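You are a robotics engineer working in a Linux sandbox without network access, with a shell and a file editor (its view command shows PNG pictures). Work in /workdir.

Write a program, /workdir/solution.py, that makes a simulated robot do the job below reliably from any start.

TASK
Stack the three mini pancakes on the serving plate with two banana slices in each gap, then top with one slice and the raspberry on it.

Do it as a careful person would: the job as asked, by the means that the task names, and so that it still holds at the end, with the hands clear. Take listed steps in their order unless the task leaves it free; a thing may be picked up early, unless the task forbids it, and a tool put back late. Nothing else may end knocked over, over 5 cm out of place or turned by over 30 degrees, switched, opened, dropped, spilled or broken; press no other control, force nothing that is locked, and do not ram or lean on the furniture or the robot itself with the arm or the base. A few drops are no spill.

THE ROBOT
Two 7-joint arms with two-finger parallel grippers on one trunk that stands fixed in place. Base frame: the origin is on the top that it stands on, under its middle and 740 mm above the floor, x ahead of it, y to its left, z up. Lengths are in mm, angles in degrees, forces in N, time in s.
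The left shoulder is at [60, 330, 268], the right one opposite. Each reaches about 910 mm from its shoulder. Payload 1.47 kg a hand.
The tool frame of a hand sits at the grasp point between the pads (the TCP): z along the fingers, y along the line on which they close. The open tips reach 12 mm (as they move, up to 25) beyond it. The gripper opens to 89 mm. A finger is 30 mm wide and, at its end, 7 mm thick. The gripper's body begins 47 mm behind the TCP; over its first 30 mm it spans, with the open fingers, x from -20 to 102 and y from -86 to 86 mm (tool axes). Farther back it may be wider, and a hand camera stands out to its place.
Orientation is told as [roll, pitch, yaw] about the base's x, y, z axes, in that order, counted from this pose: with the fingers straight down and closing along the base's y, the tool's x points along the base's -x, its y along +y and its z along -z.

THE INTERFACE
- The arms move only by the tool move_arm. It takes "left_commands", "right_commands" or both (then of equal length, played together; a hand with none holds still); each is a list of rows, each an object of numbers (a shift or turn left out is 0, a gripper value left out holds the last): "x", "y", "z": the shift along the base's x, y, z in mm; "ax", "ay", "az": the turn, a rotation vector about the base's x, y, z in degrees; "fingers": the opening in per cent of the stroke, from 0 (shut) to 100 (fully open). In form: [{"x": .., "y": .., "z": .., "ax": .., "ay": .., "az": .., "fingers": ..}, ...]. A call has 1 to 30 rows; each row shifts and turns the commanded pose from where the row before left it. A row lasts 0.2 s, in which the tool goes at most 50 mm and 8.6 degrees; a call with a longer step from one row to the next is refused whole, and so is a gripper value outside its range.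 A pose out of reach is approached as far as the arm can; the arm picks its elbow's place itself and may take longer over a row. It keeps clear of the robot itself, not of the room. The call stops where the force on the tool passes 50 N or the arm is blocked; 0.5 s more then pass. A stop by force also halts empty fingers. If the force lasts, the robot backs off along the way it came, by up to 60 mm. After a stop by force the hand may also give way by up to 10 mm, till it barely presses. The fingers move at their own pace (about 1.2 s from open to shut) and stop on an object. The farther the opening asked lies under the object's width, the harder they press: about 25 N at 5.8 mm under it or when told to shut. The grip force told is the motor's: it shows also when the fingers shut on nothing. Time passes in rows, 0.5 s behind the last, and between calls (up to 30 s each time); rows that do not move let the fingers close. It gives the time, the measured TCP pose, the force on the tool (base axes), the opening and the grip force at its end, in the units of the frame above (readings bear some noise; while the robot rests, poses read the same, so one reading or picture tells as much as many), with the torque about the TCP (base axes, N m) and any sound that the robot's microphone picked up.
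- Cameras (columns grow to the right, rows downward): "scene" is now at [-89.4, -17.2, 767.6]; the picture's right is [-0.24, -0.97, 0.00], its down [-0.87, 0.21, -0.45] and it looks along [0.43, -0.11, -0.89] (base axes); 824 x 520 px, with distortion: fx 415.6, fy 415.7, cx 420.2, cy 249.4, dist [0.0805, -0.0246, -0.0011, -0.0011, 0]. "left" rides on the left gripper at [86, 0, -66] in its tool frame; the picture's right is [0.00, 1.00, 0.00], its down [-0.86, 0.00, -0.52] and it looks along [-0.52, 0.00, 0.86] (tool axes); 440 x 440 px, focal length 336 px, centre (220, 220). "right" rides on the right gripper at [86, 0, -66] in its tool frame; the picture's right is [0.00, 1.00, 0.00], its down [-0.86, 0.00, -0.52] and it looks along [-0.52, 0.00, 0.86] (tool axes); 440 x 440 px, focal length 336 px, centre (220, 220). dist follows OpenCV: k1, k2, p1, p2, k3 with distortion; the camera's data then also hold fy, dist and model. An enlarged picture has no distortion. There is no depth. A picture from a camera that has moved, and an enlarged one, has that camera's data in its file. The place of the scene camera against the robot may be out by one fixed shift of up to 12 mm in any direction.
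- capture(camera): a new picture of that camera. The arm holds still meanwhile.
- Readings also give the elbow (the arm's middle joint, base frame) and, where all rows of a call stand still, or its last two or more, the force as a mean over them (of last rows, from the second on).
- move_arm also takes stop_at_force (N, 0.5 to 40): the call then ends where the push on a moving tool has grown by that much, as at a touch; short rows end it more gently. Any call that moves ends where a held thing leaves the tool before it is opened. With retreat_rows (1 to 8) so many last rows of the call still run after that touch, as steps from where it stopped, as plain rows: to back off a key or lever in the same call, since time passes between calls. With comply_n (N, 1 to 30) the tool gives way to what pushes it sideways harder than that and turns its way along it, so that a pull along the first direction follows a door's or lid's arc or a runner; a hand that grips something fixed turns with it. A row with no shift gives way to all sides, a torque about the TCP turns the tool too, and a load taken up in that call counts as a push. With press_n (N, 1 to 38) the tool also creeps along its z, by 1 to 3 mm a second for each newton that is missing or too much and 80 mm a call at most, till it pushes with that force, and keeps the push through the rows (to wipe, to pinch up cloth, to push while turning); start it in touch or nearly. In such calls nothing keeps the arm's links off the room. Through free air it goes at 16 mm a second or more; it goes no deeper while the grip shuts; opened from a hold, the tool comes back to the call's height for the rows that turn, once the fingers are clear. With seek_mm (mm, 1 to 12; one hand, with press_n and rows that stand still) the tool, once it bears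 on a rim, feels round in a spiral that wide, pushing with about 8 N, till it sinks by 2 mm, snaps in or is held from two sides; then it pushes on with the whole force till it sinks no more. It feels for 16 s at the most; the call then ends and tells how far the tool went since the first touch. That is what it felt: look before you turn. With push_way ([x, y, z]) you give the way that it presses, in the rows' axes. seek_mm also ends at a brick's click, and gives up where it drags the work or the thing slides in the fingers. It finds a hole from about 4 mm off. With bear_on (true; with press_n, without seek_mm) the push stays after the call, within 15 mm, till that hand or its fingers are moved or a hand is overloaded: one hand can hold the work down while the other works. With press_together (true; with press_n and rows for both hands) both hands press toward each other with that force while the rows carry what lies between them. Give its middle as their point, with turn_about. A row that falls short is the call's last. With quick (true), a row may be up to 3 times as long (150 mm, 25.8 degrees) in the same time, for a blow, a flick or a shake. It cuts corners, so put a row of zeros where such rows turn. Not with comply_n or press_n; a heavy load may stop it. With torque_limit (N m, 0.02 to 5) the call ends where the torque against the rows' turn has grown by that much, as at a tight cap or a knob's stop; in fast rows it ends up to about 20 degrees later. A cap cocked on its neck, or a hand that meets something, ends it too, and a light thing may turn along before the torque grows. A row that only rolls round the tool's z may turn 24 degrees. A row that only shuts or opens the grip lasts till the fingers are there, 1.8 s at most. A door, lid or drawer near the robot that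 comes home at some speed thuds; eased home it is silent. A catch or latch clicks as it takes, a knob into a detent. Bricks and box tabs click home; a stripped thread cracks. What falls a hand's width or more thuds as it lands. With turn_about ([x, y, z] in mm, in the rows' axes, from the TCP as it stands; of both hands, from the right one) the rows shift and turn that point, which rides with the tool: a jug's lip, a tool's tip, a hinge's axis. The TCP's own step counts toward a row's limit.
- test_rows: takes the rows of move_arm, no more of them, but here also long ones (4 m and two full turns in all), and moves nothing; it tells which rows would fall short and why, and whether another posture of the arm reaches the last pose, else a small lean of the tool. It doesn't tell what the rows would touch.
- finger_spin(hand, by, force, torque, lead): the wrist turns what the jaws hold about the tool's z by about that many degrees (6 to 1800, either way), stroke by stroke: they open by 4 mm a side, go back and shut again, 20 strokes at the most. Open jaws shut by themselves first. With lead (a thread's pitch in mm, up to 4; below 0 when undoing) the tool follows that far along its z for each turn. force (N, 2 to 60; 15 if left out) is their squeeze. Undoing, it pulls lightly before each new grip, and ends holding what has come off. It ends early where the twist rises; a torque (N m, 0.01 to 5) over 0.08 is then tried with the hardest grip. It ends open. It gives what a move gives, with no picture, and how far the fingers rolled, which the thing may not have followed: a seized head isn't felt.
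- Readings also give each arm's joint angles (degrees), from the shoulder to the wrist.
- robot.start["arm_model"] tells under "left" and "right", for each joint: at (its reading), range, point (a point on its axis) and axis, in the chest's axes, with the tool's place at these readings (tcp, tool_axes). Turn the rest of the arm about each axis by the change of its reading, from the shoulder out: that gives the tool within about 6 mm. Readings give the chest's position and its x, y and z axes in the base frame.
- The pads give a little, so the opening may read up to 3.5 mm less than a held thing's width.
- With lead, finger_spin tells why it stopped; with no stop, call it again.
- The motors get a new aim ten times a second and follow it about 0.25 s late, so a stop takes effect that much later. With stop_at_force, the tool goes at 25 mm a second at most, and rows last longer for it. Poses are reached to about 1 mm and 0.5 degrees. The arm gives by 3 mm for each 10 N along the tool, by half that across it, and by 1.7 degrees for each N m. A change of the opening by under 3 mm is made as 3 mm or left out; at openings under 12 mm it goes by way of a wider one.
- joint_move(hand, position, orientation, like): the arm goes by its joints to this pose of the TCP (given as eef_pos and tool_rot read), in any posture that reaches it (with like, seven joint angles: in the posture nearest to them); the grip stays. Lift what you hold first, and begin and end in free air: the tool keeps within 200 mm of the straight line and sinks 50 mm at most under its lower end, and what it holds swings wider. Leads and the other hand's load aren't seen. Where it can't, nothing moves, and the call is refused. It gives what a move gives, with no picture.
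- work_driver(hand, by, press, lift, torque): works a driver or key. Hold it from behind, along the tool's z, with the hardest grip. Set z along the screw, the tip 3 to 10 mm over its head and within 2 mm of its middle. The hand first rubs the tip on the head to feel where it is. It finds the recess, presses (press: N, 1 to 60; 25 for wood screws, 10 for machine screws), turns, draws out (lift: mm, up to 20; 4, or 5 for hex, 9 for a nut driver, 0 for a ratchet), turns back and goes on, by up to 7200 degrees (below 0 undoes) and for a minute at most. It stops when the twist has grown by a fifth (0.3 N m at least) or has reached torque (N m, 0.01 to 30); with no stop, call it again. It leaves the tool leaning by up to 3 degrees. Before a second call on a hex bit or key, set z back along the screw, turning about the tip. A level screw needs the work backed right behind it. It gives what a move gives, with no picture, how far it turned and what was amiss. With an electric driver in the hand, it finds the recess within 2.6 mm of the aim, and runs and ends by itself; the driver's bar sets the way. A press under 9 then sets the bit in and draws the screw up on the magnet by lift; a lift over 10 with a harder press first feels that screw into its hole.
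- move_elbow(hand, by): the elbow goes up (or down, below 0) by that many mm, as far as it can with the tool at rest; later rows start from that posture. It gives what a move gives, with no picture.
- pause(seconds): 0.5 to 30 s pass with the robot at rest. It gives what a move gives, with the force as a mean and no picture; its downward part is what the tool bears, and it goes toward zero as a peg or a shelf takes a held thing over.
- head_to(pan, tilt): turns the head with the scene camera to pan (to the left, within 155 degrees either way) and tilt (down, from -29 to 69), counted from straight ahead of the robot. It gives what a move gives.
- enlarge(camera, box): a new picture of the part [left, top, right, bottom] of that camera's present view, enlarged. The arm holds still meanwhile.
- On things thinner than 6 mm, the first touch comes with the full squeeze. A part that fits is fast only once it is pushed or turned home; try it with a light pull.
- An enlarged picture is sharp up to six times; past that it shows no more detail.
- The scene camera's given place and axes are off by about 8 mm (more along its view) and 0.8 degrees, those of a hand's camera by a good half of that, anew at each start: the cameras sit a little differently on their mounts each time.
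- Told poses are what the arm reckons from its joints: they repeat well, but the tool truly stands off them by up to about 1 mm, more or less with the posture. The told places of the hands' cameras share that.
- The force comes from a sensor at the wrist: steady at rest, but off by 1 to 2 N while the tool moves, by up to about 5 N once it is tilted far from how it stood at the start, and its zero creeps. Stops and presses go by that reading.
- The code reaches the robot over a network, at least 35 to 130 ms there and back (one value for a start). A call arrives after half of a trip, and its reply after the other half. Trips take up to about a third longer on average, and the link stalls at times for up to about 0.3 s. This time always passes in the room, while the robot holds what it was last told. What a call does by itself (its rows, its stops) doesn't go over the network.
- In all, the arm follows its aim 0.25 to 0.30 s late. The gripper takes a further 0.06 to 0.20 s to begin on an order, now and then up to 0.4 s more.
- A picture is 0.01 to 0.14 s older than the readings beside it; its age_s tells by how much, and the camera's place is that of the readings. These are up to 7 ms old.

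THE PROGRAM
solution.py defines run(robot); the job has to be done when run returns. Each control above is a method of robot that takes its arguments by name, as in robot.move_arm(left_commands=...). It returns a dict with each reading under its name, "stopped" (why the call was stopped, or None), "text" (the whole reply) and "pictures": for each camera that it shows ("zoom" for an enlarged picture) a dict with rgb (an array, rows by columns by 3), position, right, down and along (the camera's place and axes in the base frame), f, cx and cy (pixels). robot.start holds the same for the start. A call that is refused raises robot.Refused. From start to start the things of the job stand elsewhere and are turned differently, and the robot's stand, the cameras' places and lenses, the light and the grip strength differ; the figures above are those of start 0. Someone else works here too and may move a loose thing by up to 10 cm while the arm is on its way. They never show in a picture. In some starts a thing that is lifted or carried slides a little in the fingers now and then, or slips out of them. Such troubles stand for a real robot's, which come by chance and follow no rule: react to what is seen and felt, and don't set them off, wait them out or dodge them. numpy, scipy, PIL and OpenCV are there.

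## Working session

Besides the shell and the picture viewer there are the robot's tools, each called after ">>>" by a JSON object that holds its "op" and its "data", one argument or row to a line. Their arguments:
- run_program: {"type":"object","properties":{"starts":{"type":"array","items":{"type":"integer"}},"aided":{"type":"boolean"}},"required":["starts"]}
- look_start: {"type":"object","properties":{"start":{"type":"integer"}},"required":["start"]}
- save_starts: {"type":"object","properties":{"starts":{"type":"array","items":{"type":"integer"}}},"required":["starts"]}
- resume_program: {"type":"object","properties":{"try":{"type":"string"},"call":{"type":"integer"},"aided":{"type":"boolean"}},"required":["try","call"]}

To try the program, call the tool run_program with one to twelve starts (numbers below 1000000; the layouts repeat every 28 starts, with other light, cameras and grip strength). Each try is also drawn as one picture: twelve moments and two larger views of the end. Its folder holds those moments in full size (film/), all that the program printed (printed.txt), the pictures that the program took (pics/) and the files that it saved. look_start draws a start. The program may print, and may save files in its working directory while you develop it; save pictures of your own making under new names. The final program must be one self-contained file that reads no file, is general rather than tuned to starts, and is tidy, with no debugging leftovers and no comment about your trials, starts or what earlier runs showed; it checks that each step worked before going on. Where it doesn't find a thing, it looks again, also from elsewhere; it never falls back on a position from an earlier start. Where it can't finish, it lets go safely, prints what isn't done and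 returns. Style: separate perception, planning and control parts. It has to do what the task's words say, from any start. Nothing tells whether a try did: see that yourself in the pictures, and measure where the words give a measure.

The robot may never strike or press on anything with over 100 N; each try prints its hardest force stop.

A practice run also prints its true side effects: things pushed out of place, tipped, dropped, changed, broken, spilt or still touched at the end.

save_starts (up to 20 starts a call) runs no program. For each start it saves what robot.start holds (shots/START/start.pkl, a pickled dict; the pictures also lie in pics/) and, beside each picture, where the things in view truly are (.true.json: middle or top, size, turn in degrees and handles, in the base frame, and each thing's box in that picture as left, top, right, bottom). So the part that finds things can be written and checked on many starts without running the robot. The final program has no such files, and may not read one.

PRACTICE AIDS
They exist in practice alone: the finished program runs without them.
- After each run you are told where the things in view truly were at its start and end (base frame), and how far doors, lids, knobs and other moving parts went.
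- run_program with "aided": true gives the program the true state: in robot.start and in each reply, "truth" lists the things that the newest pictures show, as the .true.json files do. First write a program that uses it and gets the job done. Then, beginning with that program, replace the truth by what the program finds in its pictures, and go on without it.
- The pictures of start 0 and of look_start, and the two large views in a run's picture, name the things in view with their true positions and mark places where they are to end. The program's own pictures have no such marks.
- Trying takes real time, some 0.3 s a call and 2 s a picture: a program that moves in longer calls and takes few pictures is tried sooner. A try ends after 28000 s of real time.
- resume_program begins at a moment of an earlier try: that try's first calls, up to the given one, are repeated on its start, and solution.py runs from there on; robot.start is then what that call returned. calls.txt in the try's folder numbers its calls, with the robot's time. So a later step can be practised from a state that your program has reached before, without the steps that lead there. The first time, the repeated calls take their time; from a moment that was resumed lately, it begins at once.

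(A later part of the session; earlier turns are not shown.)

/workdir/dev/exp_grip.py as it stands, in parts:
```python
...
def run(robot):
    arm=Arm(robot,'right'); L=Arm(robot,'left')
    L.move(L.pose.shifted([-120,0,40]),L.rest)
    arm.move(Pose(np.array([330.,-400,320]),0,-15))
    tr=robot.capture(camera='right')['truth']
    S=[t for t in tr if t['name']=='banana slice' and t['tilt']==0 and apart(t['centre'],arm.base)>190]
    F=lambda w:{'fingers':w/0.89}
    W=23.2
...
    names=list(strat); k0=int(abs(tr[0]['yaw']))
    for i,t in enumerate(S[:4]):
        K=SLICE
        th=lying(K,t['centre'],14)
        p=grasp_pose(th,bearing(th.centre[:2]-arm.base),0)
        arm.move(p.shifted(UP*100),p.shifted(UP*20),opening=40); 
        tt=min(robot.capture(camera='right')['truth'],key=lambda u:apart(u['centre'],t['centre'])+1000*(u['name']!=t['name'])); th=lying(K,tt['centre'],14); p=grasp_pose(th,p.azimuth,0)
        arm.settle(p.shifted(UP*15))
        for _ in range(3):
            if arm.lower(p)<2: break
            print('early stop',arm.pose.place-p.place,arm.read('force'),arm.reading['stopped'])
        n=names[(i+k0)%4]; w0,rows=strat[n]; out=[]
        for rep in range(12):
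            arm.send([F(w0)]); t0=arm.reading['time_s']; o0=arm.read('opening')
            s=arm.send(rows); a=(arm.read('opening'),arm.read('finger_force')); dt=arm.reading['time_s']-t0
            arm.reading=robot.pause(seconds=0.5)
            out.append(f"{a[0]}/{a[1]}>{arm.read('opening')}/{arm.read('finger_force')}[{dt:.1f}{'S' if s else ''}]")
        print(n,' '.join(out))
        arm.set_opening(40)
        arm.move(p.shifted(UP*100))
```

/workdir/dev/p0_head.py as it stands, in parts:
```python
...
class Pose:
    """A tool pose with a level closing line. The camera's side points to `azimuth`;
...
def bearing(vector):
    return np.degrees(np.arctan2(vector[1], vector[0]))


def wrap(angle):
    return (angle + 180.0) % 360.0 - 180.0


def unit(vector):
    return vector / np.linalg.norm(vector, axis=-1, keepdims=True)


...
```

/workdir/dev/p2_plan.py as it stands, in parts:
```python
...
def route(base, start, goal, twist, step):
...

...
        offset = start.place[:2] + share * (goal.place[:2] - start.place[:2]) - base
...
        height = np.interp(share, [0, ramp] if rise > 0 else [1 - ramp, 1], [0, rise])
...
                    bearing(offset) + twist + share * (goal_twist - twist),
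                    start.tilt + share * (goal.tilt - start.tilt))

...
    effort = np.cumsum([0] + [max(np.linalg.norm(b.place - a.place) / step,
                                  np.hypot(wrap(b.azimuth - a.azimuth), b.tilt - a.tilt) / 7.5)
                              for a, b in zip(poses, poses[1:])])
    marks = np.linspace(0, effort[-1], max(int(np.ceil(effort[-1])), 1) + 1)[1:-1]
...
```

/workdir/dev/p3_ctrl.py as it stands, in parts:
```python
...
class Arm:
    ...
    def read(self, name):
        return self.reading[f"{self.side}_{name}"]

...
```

>>> {"op": "run_program", "data": {
  "starts": [0,8,10,20],
  "aided": true
}}

```text
start 0: the program ran to its end; ended at 253 s after 179 calls; force stops 0; side effects: banana slice broken; picture: runs/009_start0/film.png
truly, at the start (base frame, mm): mini pancake middle [231.0, 299.0, 17.0], turned -166.0 degrees; mini pancake middle [185.0, -48.0, 20.0], turned -20.0 degrees; mini pancake middle [340.0, 224.0, 20.0], turned -108.0 degrees; banana slice middle [185.0, -489.0, 19.0], turned 24.0 degrees; banana slice middle [324.0, -374.0, 19.0], turned 0.0 degrees; banana slice middle [361.0, -539.0, 19.0], turned 9.0 degrees; banana slice middle [195.0, -396.0, 19.0], turned -13.0 degrees; banana slice middle [219.0, -536.0, 19.0], turned -164.0 degrees; raspberry middle [269.0, -468.0, 23.0], turned 123.0 degrees; serving plate middle [247.0, -198.0, 21.0], turned -90.0 degrees; recipe card middle [525.0, -78.0, 133.0], turned -91.0 degrees; plating board middle [271.0, -138.0, 7.0], turned -90.0 degrees
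truly, at the end (base frame, mm): mini pancake middle [231.0, 301.0, 16.0], turned -166.0 degrees; mini pancake middle [185.0, -48.0, 20.0], turned -20.0 degrees; mini pancake middle [340.0, 224.0, 20.0], turned -108.0 degrees; banana slice middle [186.0, -489.0, 19.0], turned 20.0 degrees; banana slice middle [325.0, -374.0, 19.0], turned -3.0 degrees; banana slice middle [361.0, -540.0, 19.0], turned 8.0 degrees; banana slice middle [219.0, -536.0, 19.0], turned -160.0 degrees; raspberry middle [269.0, -468.0, 23.0], turned 123.0 degrees; serving plate middle [247.0, -198.0, 21.0], turned -90.0 degrees; plating board middle [271.0, -138.0, 7.0], turned -90.0 degrees

start 8: the program ran to its end; ended at 249 s after 180 calls; force stops 0; side effects: none; picture: runs/009_start8/film.png
truly, at the start (base frame, mm): mini pancake middle [207.0, 79.0, 20.0], turned -81.0 degrees; mini pancake middle [362.0, 200.0, 20.0], turned -72.0 degrees; mini pancake middle [213.0, 241.0, 20.0], turned -57.0 degrees; banana slice middle [183.0, -502.0, 19.0], turned 170.0 degrees; banana slice middle [364.0, -421.0, 19.0], turned -129.0 degrees; banana slice middle [301.0, -449.0, 19.0], turned -44.0 degrees; banana slice middle [198.0, -457.0, 19.0], turned 154.0 degrees; banana slice middle [322.0, -367.0, 19.0], turned -68.0 degrees; raspberry middle [301.0, -504.0, 23.0], turned -122.0 degrees; serving plate middle [246.0, -110.0, 21.0], turned 44.0 degrees; recipe card middle [526.0, -86.0, 133.0], turned -90.0 degrees; plating board middle [279.0, -85.0, 7.0], turned -92.0 degrees
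truly, at the end (base frame, mm): mini pancake middle [207.0, 79.0, 20.0], turned -81.0 degrees; mini pancake middle [362.0, 200.0, 20.0], turned -72.0 degrees; mini pancake middle [213.0, 241.0, 20.0], turned -57.0 degrees; banana slice middle [364.0, -422.0, 19.0], turned -125.0 degrees; banana slice middle [301.0, -449.0, 19.0], turned -43.0 degrees; banana slice middle [198.0, -457.0, 19.0], turned 154.0 degrees; banana slice middle [298.0, -316.0, 19.0], turned -72.0 degrees; raspberry middle [301.0, -504.0, 23.0], turned -122.0 degrees; serving plate middle [246.0, -110.0, 21.0], turned 44.0 degrees; plating board middle [279.0, -85.0, 7.0], turned -92.0 degrees; recipe card middle [526.0, -86.0, 133.0], turned -90.0 degrees

start 10: the program crashed; ended at 0 s after 1 calls; force stops 0; side effects: none; picture: runs/009_start10/film.png
truly, at the start (base frame, mm): mini pancake middle [197.0, 57.0, 20.0], turned 114.0 degrees; mini pancake middle [366.0, 177.0, 20.0], turned -88.0 degrees; mini pancake middle [235.0, 336.0, 20.0], turned 114.0 degrees; banana slice middle [359.0, -450.0, 19.0], turned 4.0 degrees; banana slice middle [300.0, -452.0, 19.0], turned -164.0 degrees; banana slice middle [190.0, -308.0, 19.0], turned 26.0 degrees; banana slice middle [186.0, -451.0, 19.0], turned -19.0 degrees; banana slice middle [339.0, -336.0, 19.0], turned 155.0 degrees; raspberry middle [271.0, -324.0, 23.0], turned -127.0 degrees; serving plate middle [256.0, -114.0, 21.0], turned -91.0 degrees; recipe card middle [527.0, -28.0, 133.0], turned -91.0 degrees; plating board middle [282.0, -54.0, 7.0], turned -91.0 degrees
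truly, at the end (base frame, mm): mini pancake middle [197.0, 57.0, 20.0], turned 114.0 degrees; mini pancake middle [366.0, 177.0, 20.0], turned -88.0 degrees; mini pancake middle [235.0, 336.0, 20.0], turned 114.0 degrees; banana slice middle [359.0, -450.0, 19.0], turned 4.0 degrees; banana slice middle [300.0, -452.0, 19.0], turned -164.0 degrees; banana slice middle [190.0, -308.0, 19.0], turned 26.0 degrees; banana slice middle [186.0, -451.0, 19.0], turned -19.0 degrees; banana slice middle [339.0, -336.0, 19.0], turned 155.0 degrees; raspberry middle [271.0, -324.0, 23.0], turned -127.0 degrees; serving plate middle [256.0, -114.0, 21.0], turned -91.0 degrees; recipe card middle [527.0, -28.0, 133.0], turned -91.0 degrees; plating board middle [282.0, -54.0, 7.0], turned -91.0 degrees
Traceback (most recent call last):
  File "solution.py", line 533, in run
    L.move(L.pose.shifted([-120,0,40]),L.rest)
    ~~~~~~^^^^^^^^^^^^^^^^^^^^^^^^^^^^^^^^^^^^
  File "solution.py", line 487, in move
    stopped = self.send(rows)
  File "solution.py", line 458, in send
    self.reading = self.robot.move_arm(**{f"{self.side}_commands": rows[first:first + 30]}, **options)
                   ~~~~~~~~~~~~~~~~~~~^^^^^^^^^^^^^^^^^^^^^^^^^^^^^^^^^^^^^^^^^^^^^^^^^^^^^^^^^^^^^^^^
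Refused: row 20 steps farther than a row can; nothing moved

start 20: the program ran to its end; ended at 247 s after 178 calls; force stops 0; side effects: none; picture: runs/009_start20/film.png
truly, at the start (base frame, mm): mini pancake middle [217.0, 36.0, 20.0], turned -104.0 degrees; mini pancake middle [335.0, 182.0, 20.0], turned -81.0 degrees; mini pancake middle [221.0, 331.0, 20.0], turned 121.0 degrees; banana slice middle [347.0, -409.0, 19.0], turned 118.0 degrees; banana slice middle [198.0, -498.0, 19.0], turned 167.0 degrees; banana slice middle [284.0, -377.0, 19.0], turned 129.0 degrees; banana slice middle [360.0, -357.0, 19.0], turned 114.0 degrees; banana slice middle [297.0, -505.0, 19.0], turned -105.0 degrees; serving plate middle [244.0, -151.0, 21.0], turned -93.0 degrees; recipe card middle [526.0, -86.0, 133.0], turned -90.0 degrees; plating board middle [271.0, -92.0, 7.0], turned -93.0 degrees
truly, at the end (base frame, mm): mini pancake middle [217.0, 36.0, 20.0], turned -104.0 degrees; mini pancake middle [335.0, 182.0, 20.0], turned -81.0 degrees; mini pancake middle [221.0, 331.0, 20.0], turned 121.0 degrees; banana slice middle [347.0, -409.0, 19.0], turned 120.0 degrees; banana slice middle [198.0, -497.0, 19.0], turned 165.0 degrees; banana slice middle [283.0, -377.0, 19.0], turned 132.0 degrees; banana slice middle [359.0, -357.0, 19.0], turned 112.0 degrees; banana slice middle [297.0, -505.0, 19.0], turned -105.0 degrees; raspberry middle [272.0, -447.0, 23.0], turned -70.0 degrees; serving plate middle [244.0, -151.0, 21.0], turned -93.0 degrees; plating board middle [271.0, -92.0, 7.0], turned -93.0 degrees; recipe card middle [526.0, -86.0, 133.0], turned -90.0 degrees
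```

```bash
cd /workdir; for d in $(ls -d runs/* | tail -4); do echo $d; cut -c1-320 $d/log.txt ; done
```

```text
runs/009_start0
Cramp 24.0/2.1>24.0/1.7[3.3] 31.6/0.6>23.2/0.8[3.5S] 30.8/1.4>23.5/0.7[3.3S] 24.0/0.9>24.0/1.0[3.1] 24.0/0.7>24.0/1.5[3.1] 23.5/1.3>23.5/0.9[3.0] 24.0/0.7>24.0/1.5[3.2] 23.2/0.9>23.2/1.2[3.1] 23.5/1.1>23.5/1.3[3.0] 24.0/1.1>24.0/0.9[3.0] 23.5/0.9>23.5/1.2[3.1] 24.0/1.0>24.0/0.7[3.1]
D40shift 24.0/2.2>24.0/2.0[1.8] 24.0/1.5>24.0/1.4[1.8] 23.2/3.0>23.2/3.0[1.8] 24.0/2.0>24.0/1.6[1.8] 24.0/1.5>24.0/2.2[1.9] 24.8/3.6>23.5/1.5[2.2S] 23.2/1.7>23.2/1.4[2.0] 23.5/0.8>23.5/0.8[1.9] 23.5/1.1>23.2/0.6[2.1S] 23.5/1.7>23.2/0.6[1.7S] 24.8/1.3>23.2/0.9[1.7S] 23.5/0.2>23.5/0.4[1.8]
A40 25.1/3.3>23.5/1.4[1.9S] 30.0/1.0>23.2/2.5[1.8S] 24.0/2.0>23.5/1.3[1.2] 23.2/3.1>23.2/2.1[1.5] 23.5/1.7>23.5/1.7[1.2] 28.4/1.3>24.8/4.2[1.9S] 23.2/2.3>23.2/1.6[1.2] 23.5/1.9>23.5/1.0[1.3] 23.2/2.1>23.2/2.0[1.5] 23.5/1.7>23.5/1.7[1.2] 23.2/2.3>23.2/2.0[1.4] 23.5/1.7>23.5/0.8[1.3]
B28 23.2/3.7>22.7/2.9[1.0] 23.5/1.6>23.5/1.5[1.0] 23.5/3.3>23.2/2.0[1.1] 23.5/1.7>23.5/1.2[1.0] 23.2/2.7>23.2/2.0[1.0] 23.5/1.5>23.5/1.5[1.1] 23.2/2.1>23.2/1.7[1.6] 23.5/1.8>23.5/1.2[1.1] 23.2/1.9>23.2/1.7[1.2] 20.8/17.4>23.2/0.1[1.0] 23.2/0.1>23.2/0.1[1.0] 23.2/0.1>23.2/0.0[1.1]
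runs/009_start10
runs/009_start20
A40 24.1/2.2>24.1/2.2[1.2] 24.1/2.0>23.8/2.4[1.3] 24.5/2.2>22.7/12.8[1.2] 24.1/1.3>23.8/0.5[2.1S] 24.5/0.0>24.1/0.6[1.8] 23.8/1.1>23.8/0.4[1.3] 24.1/1.6>23.8/0.6[1.2] 31.0/0.9>24.1/0.5[1.9S] 23.0/1.3>23.0/0.7[1.2] 23.8/0.7>23.8/0.5[1.2] 21.6/15.1>23.8/1.1[1.8] 32.8/0.1>23.8/0.4[2.1]
B28 24.1/1.5>23.8/1.4[1.7] 23.8/2.0>23.8/1.4[1.0] 24.1/1.9>24.1/0.9[1.1] 23.8/1.8>23.8/1.8[1.0] 24.1/0.9>24.1/0.7[1.2] 23.8/1.5>23.8/1.4[1.0] 24.1/1.3>23.8/2.0[1.0] 24.1/1.4>23.8/1.3[1.6] 23.8/1.9>23.8/1.2[1.0] 24.1/2.0>24.1/1.2[1.0] 23.8/1.5>23.8/1.2[1.0] 24.1/1.6>24.1/0.9[1.0]
Cramp 23.8/0.1>23.8/0.4[3.5S] 22.7/0.8>22.7/0.9[3.0] 23.0/1.0>23.0/0.7[3.0] 23.8/0.9>23.0/0.6[3.0] 23.8/1.0>23.8/0.7[3.0] 24.1/1.0>24.1/0.7[3.0] 24.1/0.8>24.1/0.5[3.0] 24.1/0.1>24.1/0.1[3.1] 23.8/1.2>23.8/1.3[3.0] 23.8/0.9>23.8/0.4[3.0] 24.1/0.6>24.1/1.4[3.0] 24.1/0.7>24.1/0.7[3.0]
D40shift 24.1/1.7>24.1/2.1[1.8] 24.1/1.9>24.1/2.2[1.8] 24.5/1.8>24.1/2.1[2.3] 24.1/2.0>24.1/1.7[1.8] 24.1/1.8>24.1/2.2[2.0] 29.2/0.9>24.1/1.9[2.8S] 24.1/2.1>24.1/2.6[1.8] 23.8/2.4>24.1/2.3[1.8] 23.8/0.4>23.8/0.9[3.0S] 25.6/1.1>23.8/0.3[2.4S] 23.0/0.4>23.0/0.6[1.8] 23.8/0.8>23.8/0.8[1.8]
runs/009_start8
B28 23.9/2.5>23.9/2.1[1.0] 23.9/2.4>23.9/2.8[1.0] 23.9/1.5>24.5/2.3[1.7] 23.9/2.0>23.9/2.1[1.0] 23.9/2.5>23.9/2.0[1.0] 24.5/1.4>23.9/2.1[1.8] 23.9/2.5>23.9/2.4[1.0] 24.5/2.0>23.9/0.5[1.0] 23.9/2.3>23.9/1.7[1.0] 23.9/2.5>23.9/2.8[0.9] 23.9/1.4>23.9/2.4[2.4] 23.9/2.7>23.9/1.8[1.0]
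Cramp 23.9/2.1>23.9/1.7[3.0] 23.6/1.4>23.6/2.2[3.0] 23.6/2.1>23.6/1.7[3.6] 24.8/4.1>23.9/1.5[2.9S] 23.6/2.1>23.6/2.0[2.8S] 23.9/1.4>23.9/1.0[3.0] 23.6/2.1>23.6/2.3[3.0] 23.9/1.4>23.9/1.2[3.0] 23.6/1.4>23.6/1.7[3.0] 20.1/17.6>23.6/1.3[3.6] 23.2/1.2>23.2/1.1[3.0] 23.6/1.1>23.6/1.7[3.0]
D40shift 24.5/1.4>24.5/2.0[2.3] 24.5/2.3>24.5/2.1[1.8] 23.9/2.2>23.9/2.0[1.8] 23.9/2.6>23.9/3.1[1.8] 23.9/3.1>23.9/2.6[1.8] 23.9/2.6>23.9/3.1[1.6] 23.9/2.1>23.9/3.0[1.8] 23.9/2.7>23.9/2.6[1.8] 23.9/2.5>23.9/2.6[2.4] 23.9/1.9>23.9/2.7[1.8] 23.9/2.8>23.9/2.2[1.8] 23.9/2.4>23.9/3.1[1.8]
A40 23.9/2.2>23.9/2.5[1.2] 24.5/2.0>24.5/1.6[1.9] 23.9/2.4>23.9/1.9[1.2] 23.9/2.6>23.9/2.2[1.2] 23.9/6.1>23.9/2.0[1.8] 23.9/2.5>23.9/2.9[1.2] 23.2/11.6>23.9/0.3[1.9] 23.2/1.1>23.2/1.0[1.2] 23.6/1.5>23.6/0.5[1.3] 27.9/0.0>23.6/0.8[1.7] 22.3/2.2>22.3/1.9[1.4] 23.6/1.2>23.6/0.8[1.3]
```

```bash
cd /workdir; python3 - <<'EOF'
s=open('dev/p2_plan.py').read()
i=s.index("    poses = []\n    for share in np.linspace(0, 1, 201)")
s=s[:i]+'''
    def pose_at(share):
        offset = start.place[:2] + share * (goal.place[:2] - start.place[:2]) - base
        if length > 20:
            offset = unit(offset) * max(np.linalg.norm(offset), np.interp(share, [0, 1], keep_off))
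        height = np.interp(share, [0, ramp] if rise > 0 else [1 - ramp, 1], [0, rise])
        return Pose(np.append(base + offset, start.place[2] + height),
                    bearing(offset) + twist + share * (goal_twist - twist),
                    start.tilt + share * (goal.tilt - start.tilt))

    shares = np.linspace(0, 1, 61)
    poses = [pose_at(share) for share in shares]
    effort = np.cumsum([0] + [max(np.linalg.norm(b.place - a.place) / step,
                                  np.hypot(wrap(b.azimuth - a.azimuth), b.tilt - a.tilt) / 7.5)
                              for a, b in zip(poses, poses[1:])])
    marks = np.linspace(0, effort[-1], max(int(np.ceil(effort[-1])), 1) + 1)[1:-1]
    return [pose_at(share) for share in np.interp(marks, effort, shares)] + [goal]

'''
open('dev/p2_plan.py','w').write(s)
s=open('dev/exp_grip.py').read()
i=s.index("    strat={"); j=s.index("    names=list")
s=s[:i]+"    strat={str(W):(36,[F(W)]) for W in (24.8,22.2,21.5,20.8)}\n"+s[j:]
open('dev/exp_grip.py','w').write(s)
EOF
cat dev/p0_head.py dev/p2_plan.py dev/p3_ctrl.py dev/exp_grip.py > solution.py
```

```text
(no output)
```

>>> {"op": "run_program", "data": {
  "starts": [0,8,20],
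  "aided": true
}}

```text
start 0: the program ran to its end; ended at 232 s after 178 calls; force stops 0; side effects: banana slice broken; banana slice broken; banana slice broken; picture: runs/010_start0/film.png
truly, at the start (base frame, mm): mini pancake middle [231.0, 299.0, 17.0], turned -166.0 degrees; mini pancake middle [185.0, -48.0, 20.0], turned -20.0 degrees; mini pancake middle [340.0, 224.0, 20.0], turned -108.0 degrees; banana slice middle [185.0, -489.0, 19.0], turned 24.0 degrees; banana slice middle [324.0, -374.0, 19.0], turned 0.0 degrees; banana slice middle [361.0, -539.0, 19.0], turned 9.0 degrees; banana slice middle [195.0, -396.0, 19.0], turned -13.0 degrees; banana slice middle [219.0, -536.0, 19.0], turned -164.0 degrees; raspberry middle [269.0, -468.0, 23.0], turned 123.0 degrees; serving plate middle [247.0, -198.0, 21.0], turned -90.0 degrees; recipe card middle [525.0, -78.0, 133.0], turned -91.0 degrees; plating board middle [271.0, -138.0, 7.0], turned -90.0 degrees
truly, at the end (base frame, mm): mini pancake middle [231.0, 300.0, 16.0], turned -166.0 degrees; mini pancake middle [185.0, -48.0, 20.0], turned -20.0 degrees; mini pancake middle [340.0, 224.0, 20.0], turned -108.0 degrees; banana slice middle [186.0, -490.0, 19.0], turned 20.0 degrees; banana slice middle [325.0, -374.0, 19.0], turned -3.0 degrees; banana slice middle [361.0, -540.0, 19.0], turned 8.0 degrees; banana slice middle [220.0, -535.0, 19.0], turned -161.0 degrees; raspberry middle [269.0, -468.0, 23.0], turned 123.0 degrees; serving plate middle [247.0, -198.0, 21.0], turned -90.0 degrees; plating board middle [271.0, -138.0, 7.0], turned -90.0 degrees

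start 8: the program ran to its end; ended at 216 s after 178 calls; force stops 0; side effects: none; picture: runs/010_start8/film.png
truly, at the start (base frame, mm): mini pancake middle [207.0, 79.0, 20.0], turned -81.0 degrees; mini pancake middle [362.0, 200.0, 20.0], turned -72.0 degrees; mini pancake middle [213.0, 241.0, 20.0], turned -57.0 degrees; banana slice middle [183.0, -502.0, 19.0], turned 170.0 degrees; banana slice middle [364.0, -421.0, 19.0], turned -129.0 degrees; banana slice middle [301.0, -449.0, 19.0], turned -44.0 degrees; banana slice middle [198.0, -457.0, 19.0], turned 154.0 degrees; banana slice middle [322.0, -367.0, 19.0], turned -68.0 degrees; raspberry middle [301.0, -504.0, 23.0], turned -122.0 degrees; serving plate middle [246.0, -110.0, 21.0], turned 44.0 degrees; recipe card middle [526.0, -86.0, 133.0], turned -90.0 degrees; plating board middle [279.0, -85.0, 7.0], turned -92.0 degrees
truly, at the end (base frame, mm): mini pancake middle [207.0, 79.0, 20.0], turned -81.0 degrees; mini pancake middle [362.0, 200.0, 20.0], turned -72.0 degrees; mini pancake middle [213.0, 241.0, 20.0], turned -57.0 degrees; banana slice middle [183.0, -501.0, 19.0], turned 168.0 degrees; banana slice middle [363.0, -421.0, 19.0], turned -125.0 degrees; banana slice middle [300.0, -449.0, 19.0], turned -43.0 degrees; banana slice middle [198.0, -457.0, 19.0], turned 154.0 degrees; banana slice middle [322.0, -368.0, 19.0], turned -68.0 degrees; raspberry middle [301.0, -504.0, 23.0], turned -122.0 degrees; serving plate middle [246.0, -110.0, 21.0], turned 44.0 degrees; plating board middle [279.0, -85.0, 7.0], turned -92.0 degrees; recipe card middle [526.0, -86.0, 133.0], turned -90.0 degrees

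start 20: the program ran to its end; ended at 218 s after 177 calls; force stops 0; side effects: none; picture: runs/010_start20/film.png
truly, at the start (base frame, mm): mini pancake middle [217.0, 36.0, 20.0], turned -104.0 degrees; mini pancake middle [335.0, 182.0, 20.0], turned -81.0 degrees; mini pancake middle [221.0, 331.0, 20.0], turned 121.0 degrees; banana slice middle [347.0, -409.0, 19.0], turned 118.0 degrees; banana slice middle [198.0, -498.0, 19.0], turned 167.0 degrees; banana slice middle [284.0, -377.0, 19.0], turned 129.0 degrees; banana slice middle [360.0, -357.0, 19.0], turned 114.0 degrees; banana slice middle [297.0, -505.0, 19.0], turned -105.0 degrees; serving plate middle [244.0, -151.0, 21.0], turned -93.0 degrees; recipe card middle [526.0, -86.0, 133.0], turned -90.0 degrees; plating board middle [271.0, -92.0, 7.0], turned -93.0 degrees
truly, at the end (base frame, mm): mini pancake middle [217.0, 36.0, 20.0], turned -104.0 degrees; mini pancake middle [335.0, 182.0, 20.0], turned -81.0 degrees; mini pancake middle [221.0, 331.0, 20.0], turned 121.0 degrees; banana slice middle [299.0, -424.0, 19.0], turned 123.0 degrees; banana slice middle [198.0, -497.0, 19.0], turned 166.0 degrees; banana slice middle [283.0, -377.0, 19.0], turned 132.0 degrees; banana slice middle [360.0, -357.0, 19.0], turned 112.0 degrees; banana slice middle [297.0, -505.0, 19.0], turned -105.0 degrees; raspberry middle [266.0, -449.0, 23.0], turned -70.0 degrees; serving plate middle [244.0, -151.0, 21.0], turned -93.0 degrees; plating board middle [271.0, -92.0, 7.0], turned -93.0 degrees; recipe card middle [526.0, -86.0, 133.0], turned -90.0 degrees
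```

```bash
cd /workdir; for d in $(ls -d runs/* | tail -3); do echo $d; cut -c1-320 $d/log.txt ; done
```

```text
runs/010_start0
21.5 21.3/14.4>21.9/1.0[1.2] 21.6/1.1>21.6/1.1[1.2] 21.9/0.5>21.9/0.9[1.2] 23.2/0.8>21.6/0.5[1.9S] 21.9/0.9>21.9/1.1[1.3] 21.6/1.9>21.6/0.6[1.3] 21.9/0.3>21.9/1.2[1.2] 22.4/0.7>22.4/1.1[1.2] 21.9/1.0>21.6/0.6[1.3] 22.4/1.3>22.4/0.8[1.2] 21.6/1.3>21.6/0.4[1.2] 21.9/1.2>21.9/1.0[1.2]
20.8 28.4/0.9>21.3/1.6[2.1S] 23.5/1.2>21.3/0.6[1.9S] 20.5/2.2>20.5/1.8[1.5] 20.5/1.7>20.5/2.6[1.5] 20.5/2.0>20.5/2.0[1.5] 20.5/2.3>20.5/2.6[1.4] 20.5/2.4>20.5/1.9[1.4] 20.5/1.9>20.5/2.3[1.5] 27.5/0.7>21.3/1.0[2.1S] 20.5/1.9>20.5/2.2[1.4] 20.5/1.7>20.5/2.0[1.4] 20.5/5.8>21.3/1.1[1.3]
24.8 33.5/0.5>25.1/0.9[1.8S] 24.0/7.8>25.1/1.4[1.0] 25.1/0.0>25.7/0.5[2.0S] 24.8/0.8>24.8/0.3[1.3] 24.8/0.5>24.8/0.6[1.2] 25.1/0.5>25.1/0.4[1.2] 25.1/0.9>25.1/0.7[1.2] 24.8/0.9>24.8/0.3[1.3] 24.8/1.2>24.8/0.3[1.3] 25.1/0.0>25.1/0.9[1.3] 25.1/0.1>25.1/0.6[1.2] 25.7/0.5>25.7/0.2[1.3]
22.2 19.7/18.0>22.7/0.9[1.5] 21.9/0.9>21.9/1.2[1.2] 22.4/0.6>22.4/0.6[1.3] 22.7/0.7>22.7/1.3[1.2] 21.9/0.7>21.9/0.9[1.2] 22.4/1.0>22.4/0.6[1.2] 22.7/0.7>22.7/0.7[1.3] 22.4/1.0>22.4/1.1[1.2] 22.7/1.0>22.4/0.2[1.2] 22.7/0.4>22.7/1.3[1.3] 22.4/0.4>22.4/0.6[1.3] 22.7/0.6>22.7/1.1[1.0]
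runs/010_start20
24.8 25.2/0.9>25.2/1.1[1.2] 27.7/0.0>25.2/0.9[1.8] 33.1/0.0>25.2/1.1[1.6] 22.3/14.4>25.2/0.9[2.2] 30.2/0.1>22.0/15.6[1.7] 25.2/0.3>25.2/0.2[1.1] 25.2/0.1>25.2/0.0[1.2] 25.2/0.1>25.2/0.1[1.2] 25.2/0.1>25.2/0.1[1.1] 25.2/0.0>25.2/0.1[1.2] 24.5/0.9>24.8/0.2[1.2] 24.8/0.4>24.8/0.3[1.3]
22.2 22.7/2.4>22.7/2.1[1.2] 22.7/2.0>22.7/2.4[1.2] 23.8/2.1>23.0/1.7[1.2] 23.0/1.8>23.0/1.4[1.2] 22.7/2.4>22.7/1.8[1.2] 22.7/2.4>22.7/1.7[1.2] 22.7/2.2>22.7/2.2[1.2] 23.8/1.4>22.7/2.3[1.2] 22.7/2.1>22.7/1.7[1.2] 22.7/2.2>22.7/2.0[1.2] 22.7/2.8>22.7/2.0[1.2] 23.0/2.0>23.0/1.2[1.9]
21.5 22.3/3.2>22.3/2.7[1.3] 22.7/3.5>22.7/2.6[1.2] 22.7/3.0>22.7/2.5[1.2] 22.7/2.7>22.7/2.2[1.2] 22.7/2.5>22.7/2.5[1.2] 22.7/2.6>22.7/2.8[1.2] 22.7/2.7>22.7/2.0[1.2] 22.7/2.6>22.7/2.3[1.2] 22.7/2.3>22.7/2.6[1.2] 22.7/2.2>22.7/2.5[1.2] 22.7/2.7>22.7/2.1[1.2] 22.7/2.8>22.7/1.9[1.2]
20.8 22.3/4.7>22.3/3.9[1.2] 22.7/3.3>22.7/3.2[1.2] 22.3/4.2>22.3/4.2[1.2] 22.7/3.5>22.7/3.4[1.4] 22.3/4.0>22.3/4.1[1.3] 22.7/3.2>22.7/3.3[1.2] 22.7/4.2>22.3/3.5[1.2] 22.7/3.4>22.7/3.4[1.3] 22.3/3.9>22.3/3.4[1.2] 22.7/3.9>22.7/3.6[1.2] 22.3/4.6>22.3/4.0[1.2] 22.7/3.4>22.7/3.3[1.2]
runs/010_start8
22.2 23.6/2.7>23.6/3.3[1.1] 23.6/3.0>23.6/2.6[1.2] 23.6/2.9>23.6/2.9[1.2] 23.6/2.5>23.6/3.2[1.2] 23.6/3.3>23.6/3.0[1.2] 23.6/2.9>23.6/2.4[1.2] 23.6/3.3>23.6/2.5[1.2] 23.6/2.8>23.6/2.8[1.1] 23.6/2.6>23.6/2.6[1.3] 23.6/3.0>23.6/3.1[1.2] 23.6/2.6>23.6/3.2[1.2] 23.6/2.7>23.6/2.8[1.2]
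21.5 22.9/2.9>22.9/3.2[1.2] 22.9/3.0>22.9/2.7[1.2] 22.9/3.0>22.9/3.6[1.2] 22.9/3.1>22.9/2.5[1.2] 22.9/2.6>22.9/2.9[1.2] 22.9/3.0>22.9/2.6[1.4] 22.9/2.6>22.9/2.4[1.2] 22.9/3.3>22.9/2.5[1.2] 22.9/3.6>22.9/2.3[1.2] 22.9/2.8>22.9/2.8[1.2] 22.9/2.8>22.9/3.0[1.1] 22.9/2.5>22.9/2.9[1.2]
20.8 22.9/4.7>22.9/4.3[1.2] 22.9/4.8>22.9/5.3[1.2] 23.2/4.4>23.2/3.9[1.2] 22.9/4.8>22.9/4.6[1.2] 22.9/4.7>22.9/5.4[1.2] 23.2/4.5>23.2/4.0[1.2] 22.9/4.0>22.9/4.8[1.2] 22.9/5.0>22.9/5.2[1.2] 23.2/4.4>23.2/4.4[1.2] 22.9/4.6>22.9/5.0[1.2] 22.9/5.1>22.9/5.1[1.2] 23.2/4.0>23.2/4.2[1.2]
24.8 25.1/1.5>25.1/1.6[1.2] 26.0/2.6>25.1/0.0[2.0S] 25.1/0.0>25.1/0.0[1.0] 25.1/0.1>25.1/0.1[1.2] 25.1/0.0>25.1/0.0[1.2] 25.1/0.1>25.1/0.1[1.2] 25.1/0.1>25.1/0.0[1.0] 25.1/0.0>25.1/0.0[1.1] 25.1/0.0>25.1/0.1[1.2] 25.1/0.1>25.1/0.1[1.2] 25.1/0.0>25.1/0.0[1.2] 25.1/0.0>25.1/0.1[1.3]
```

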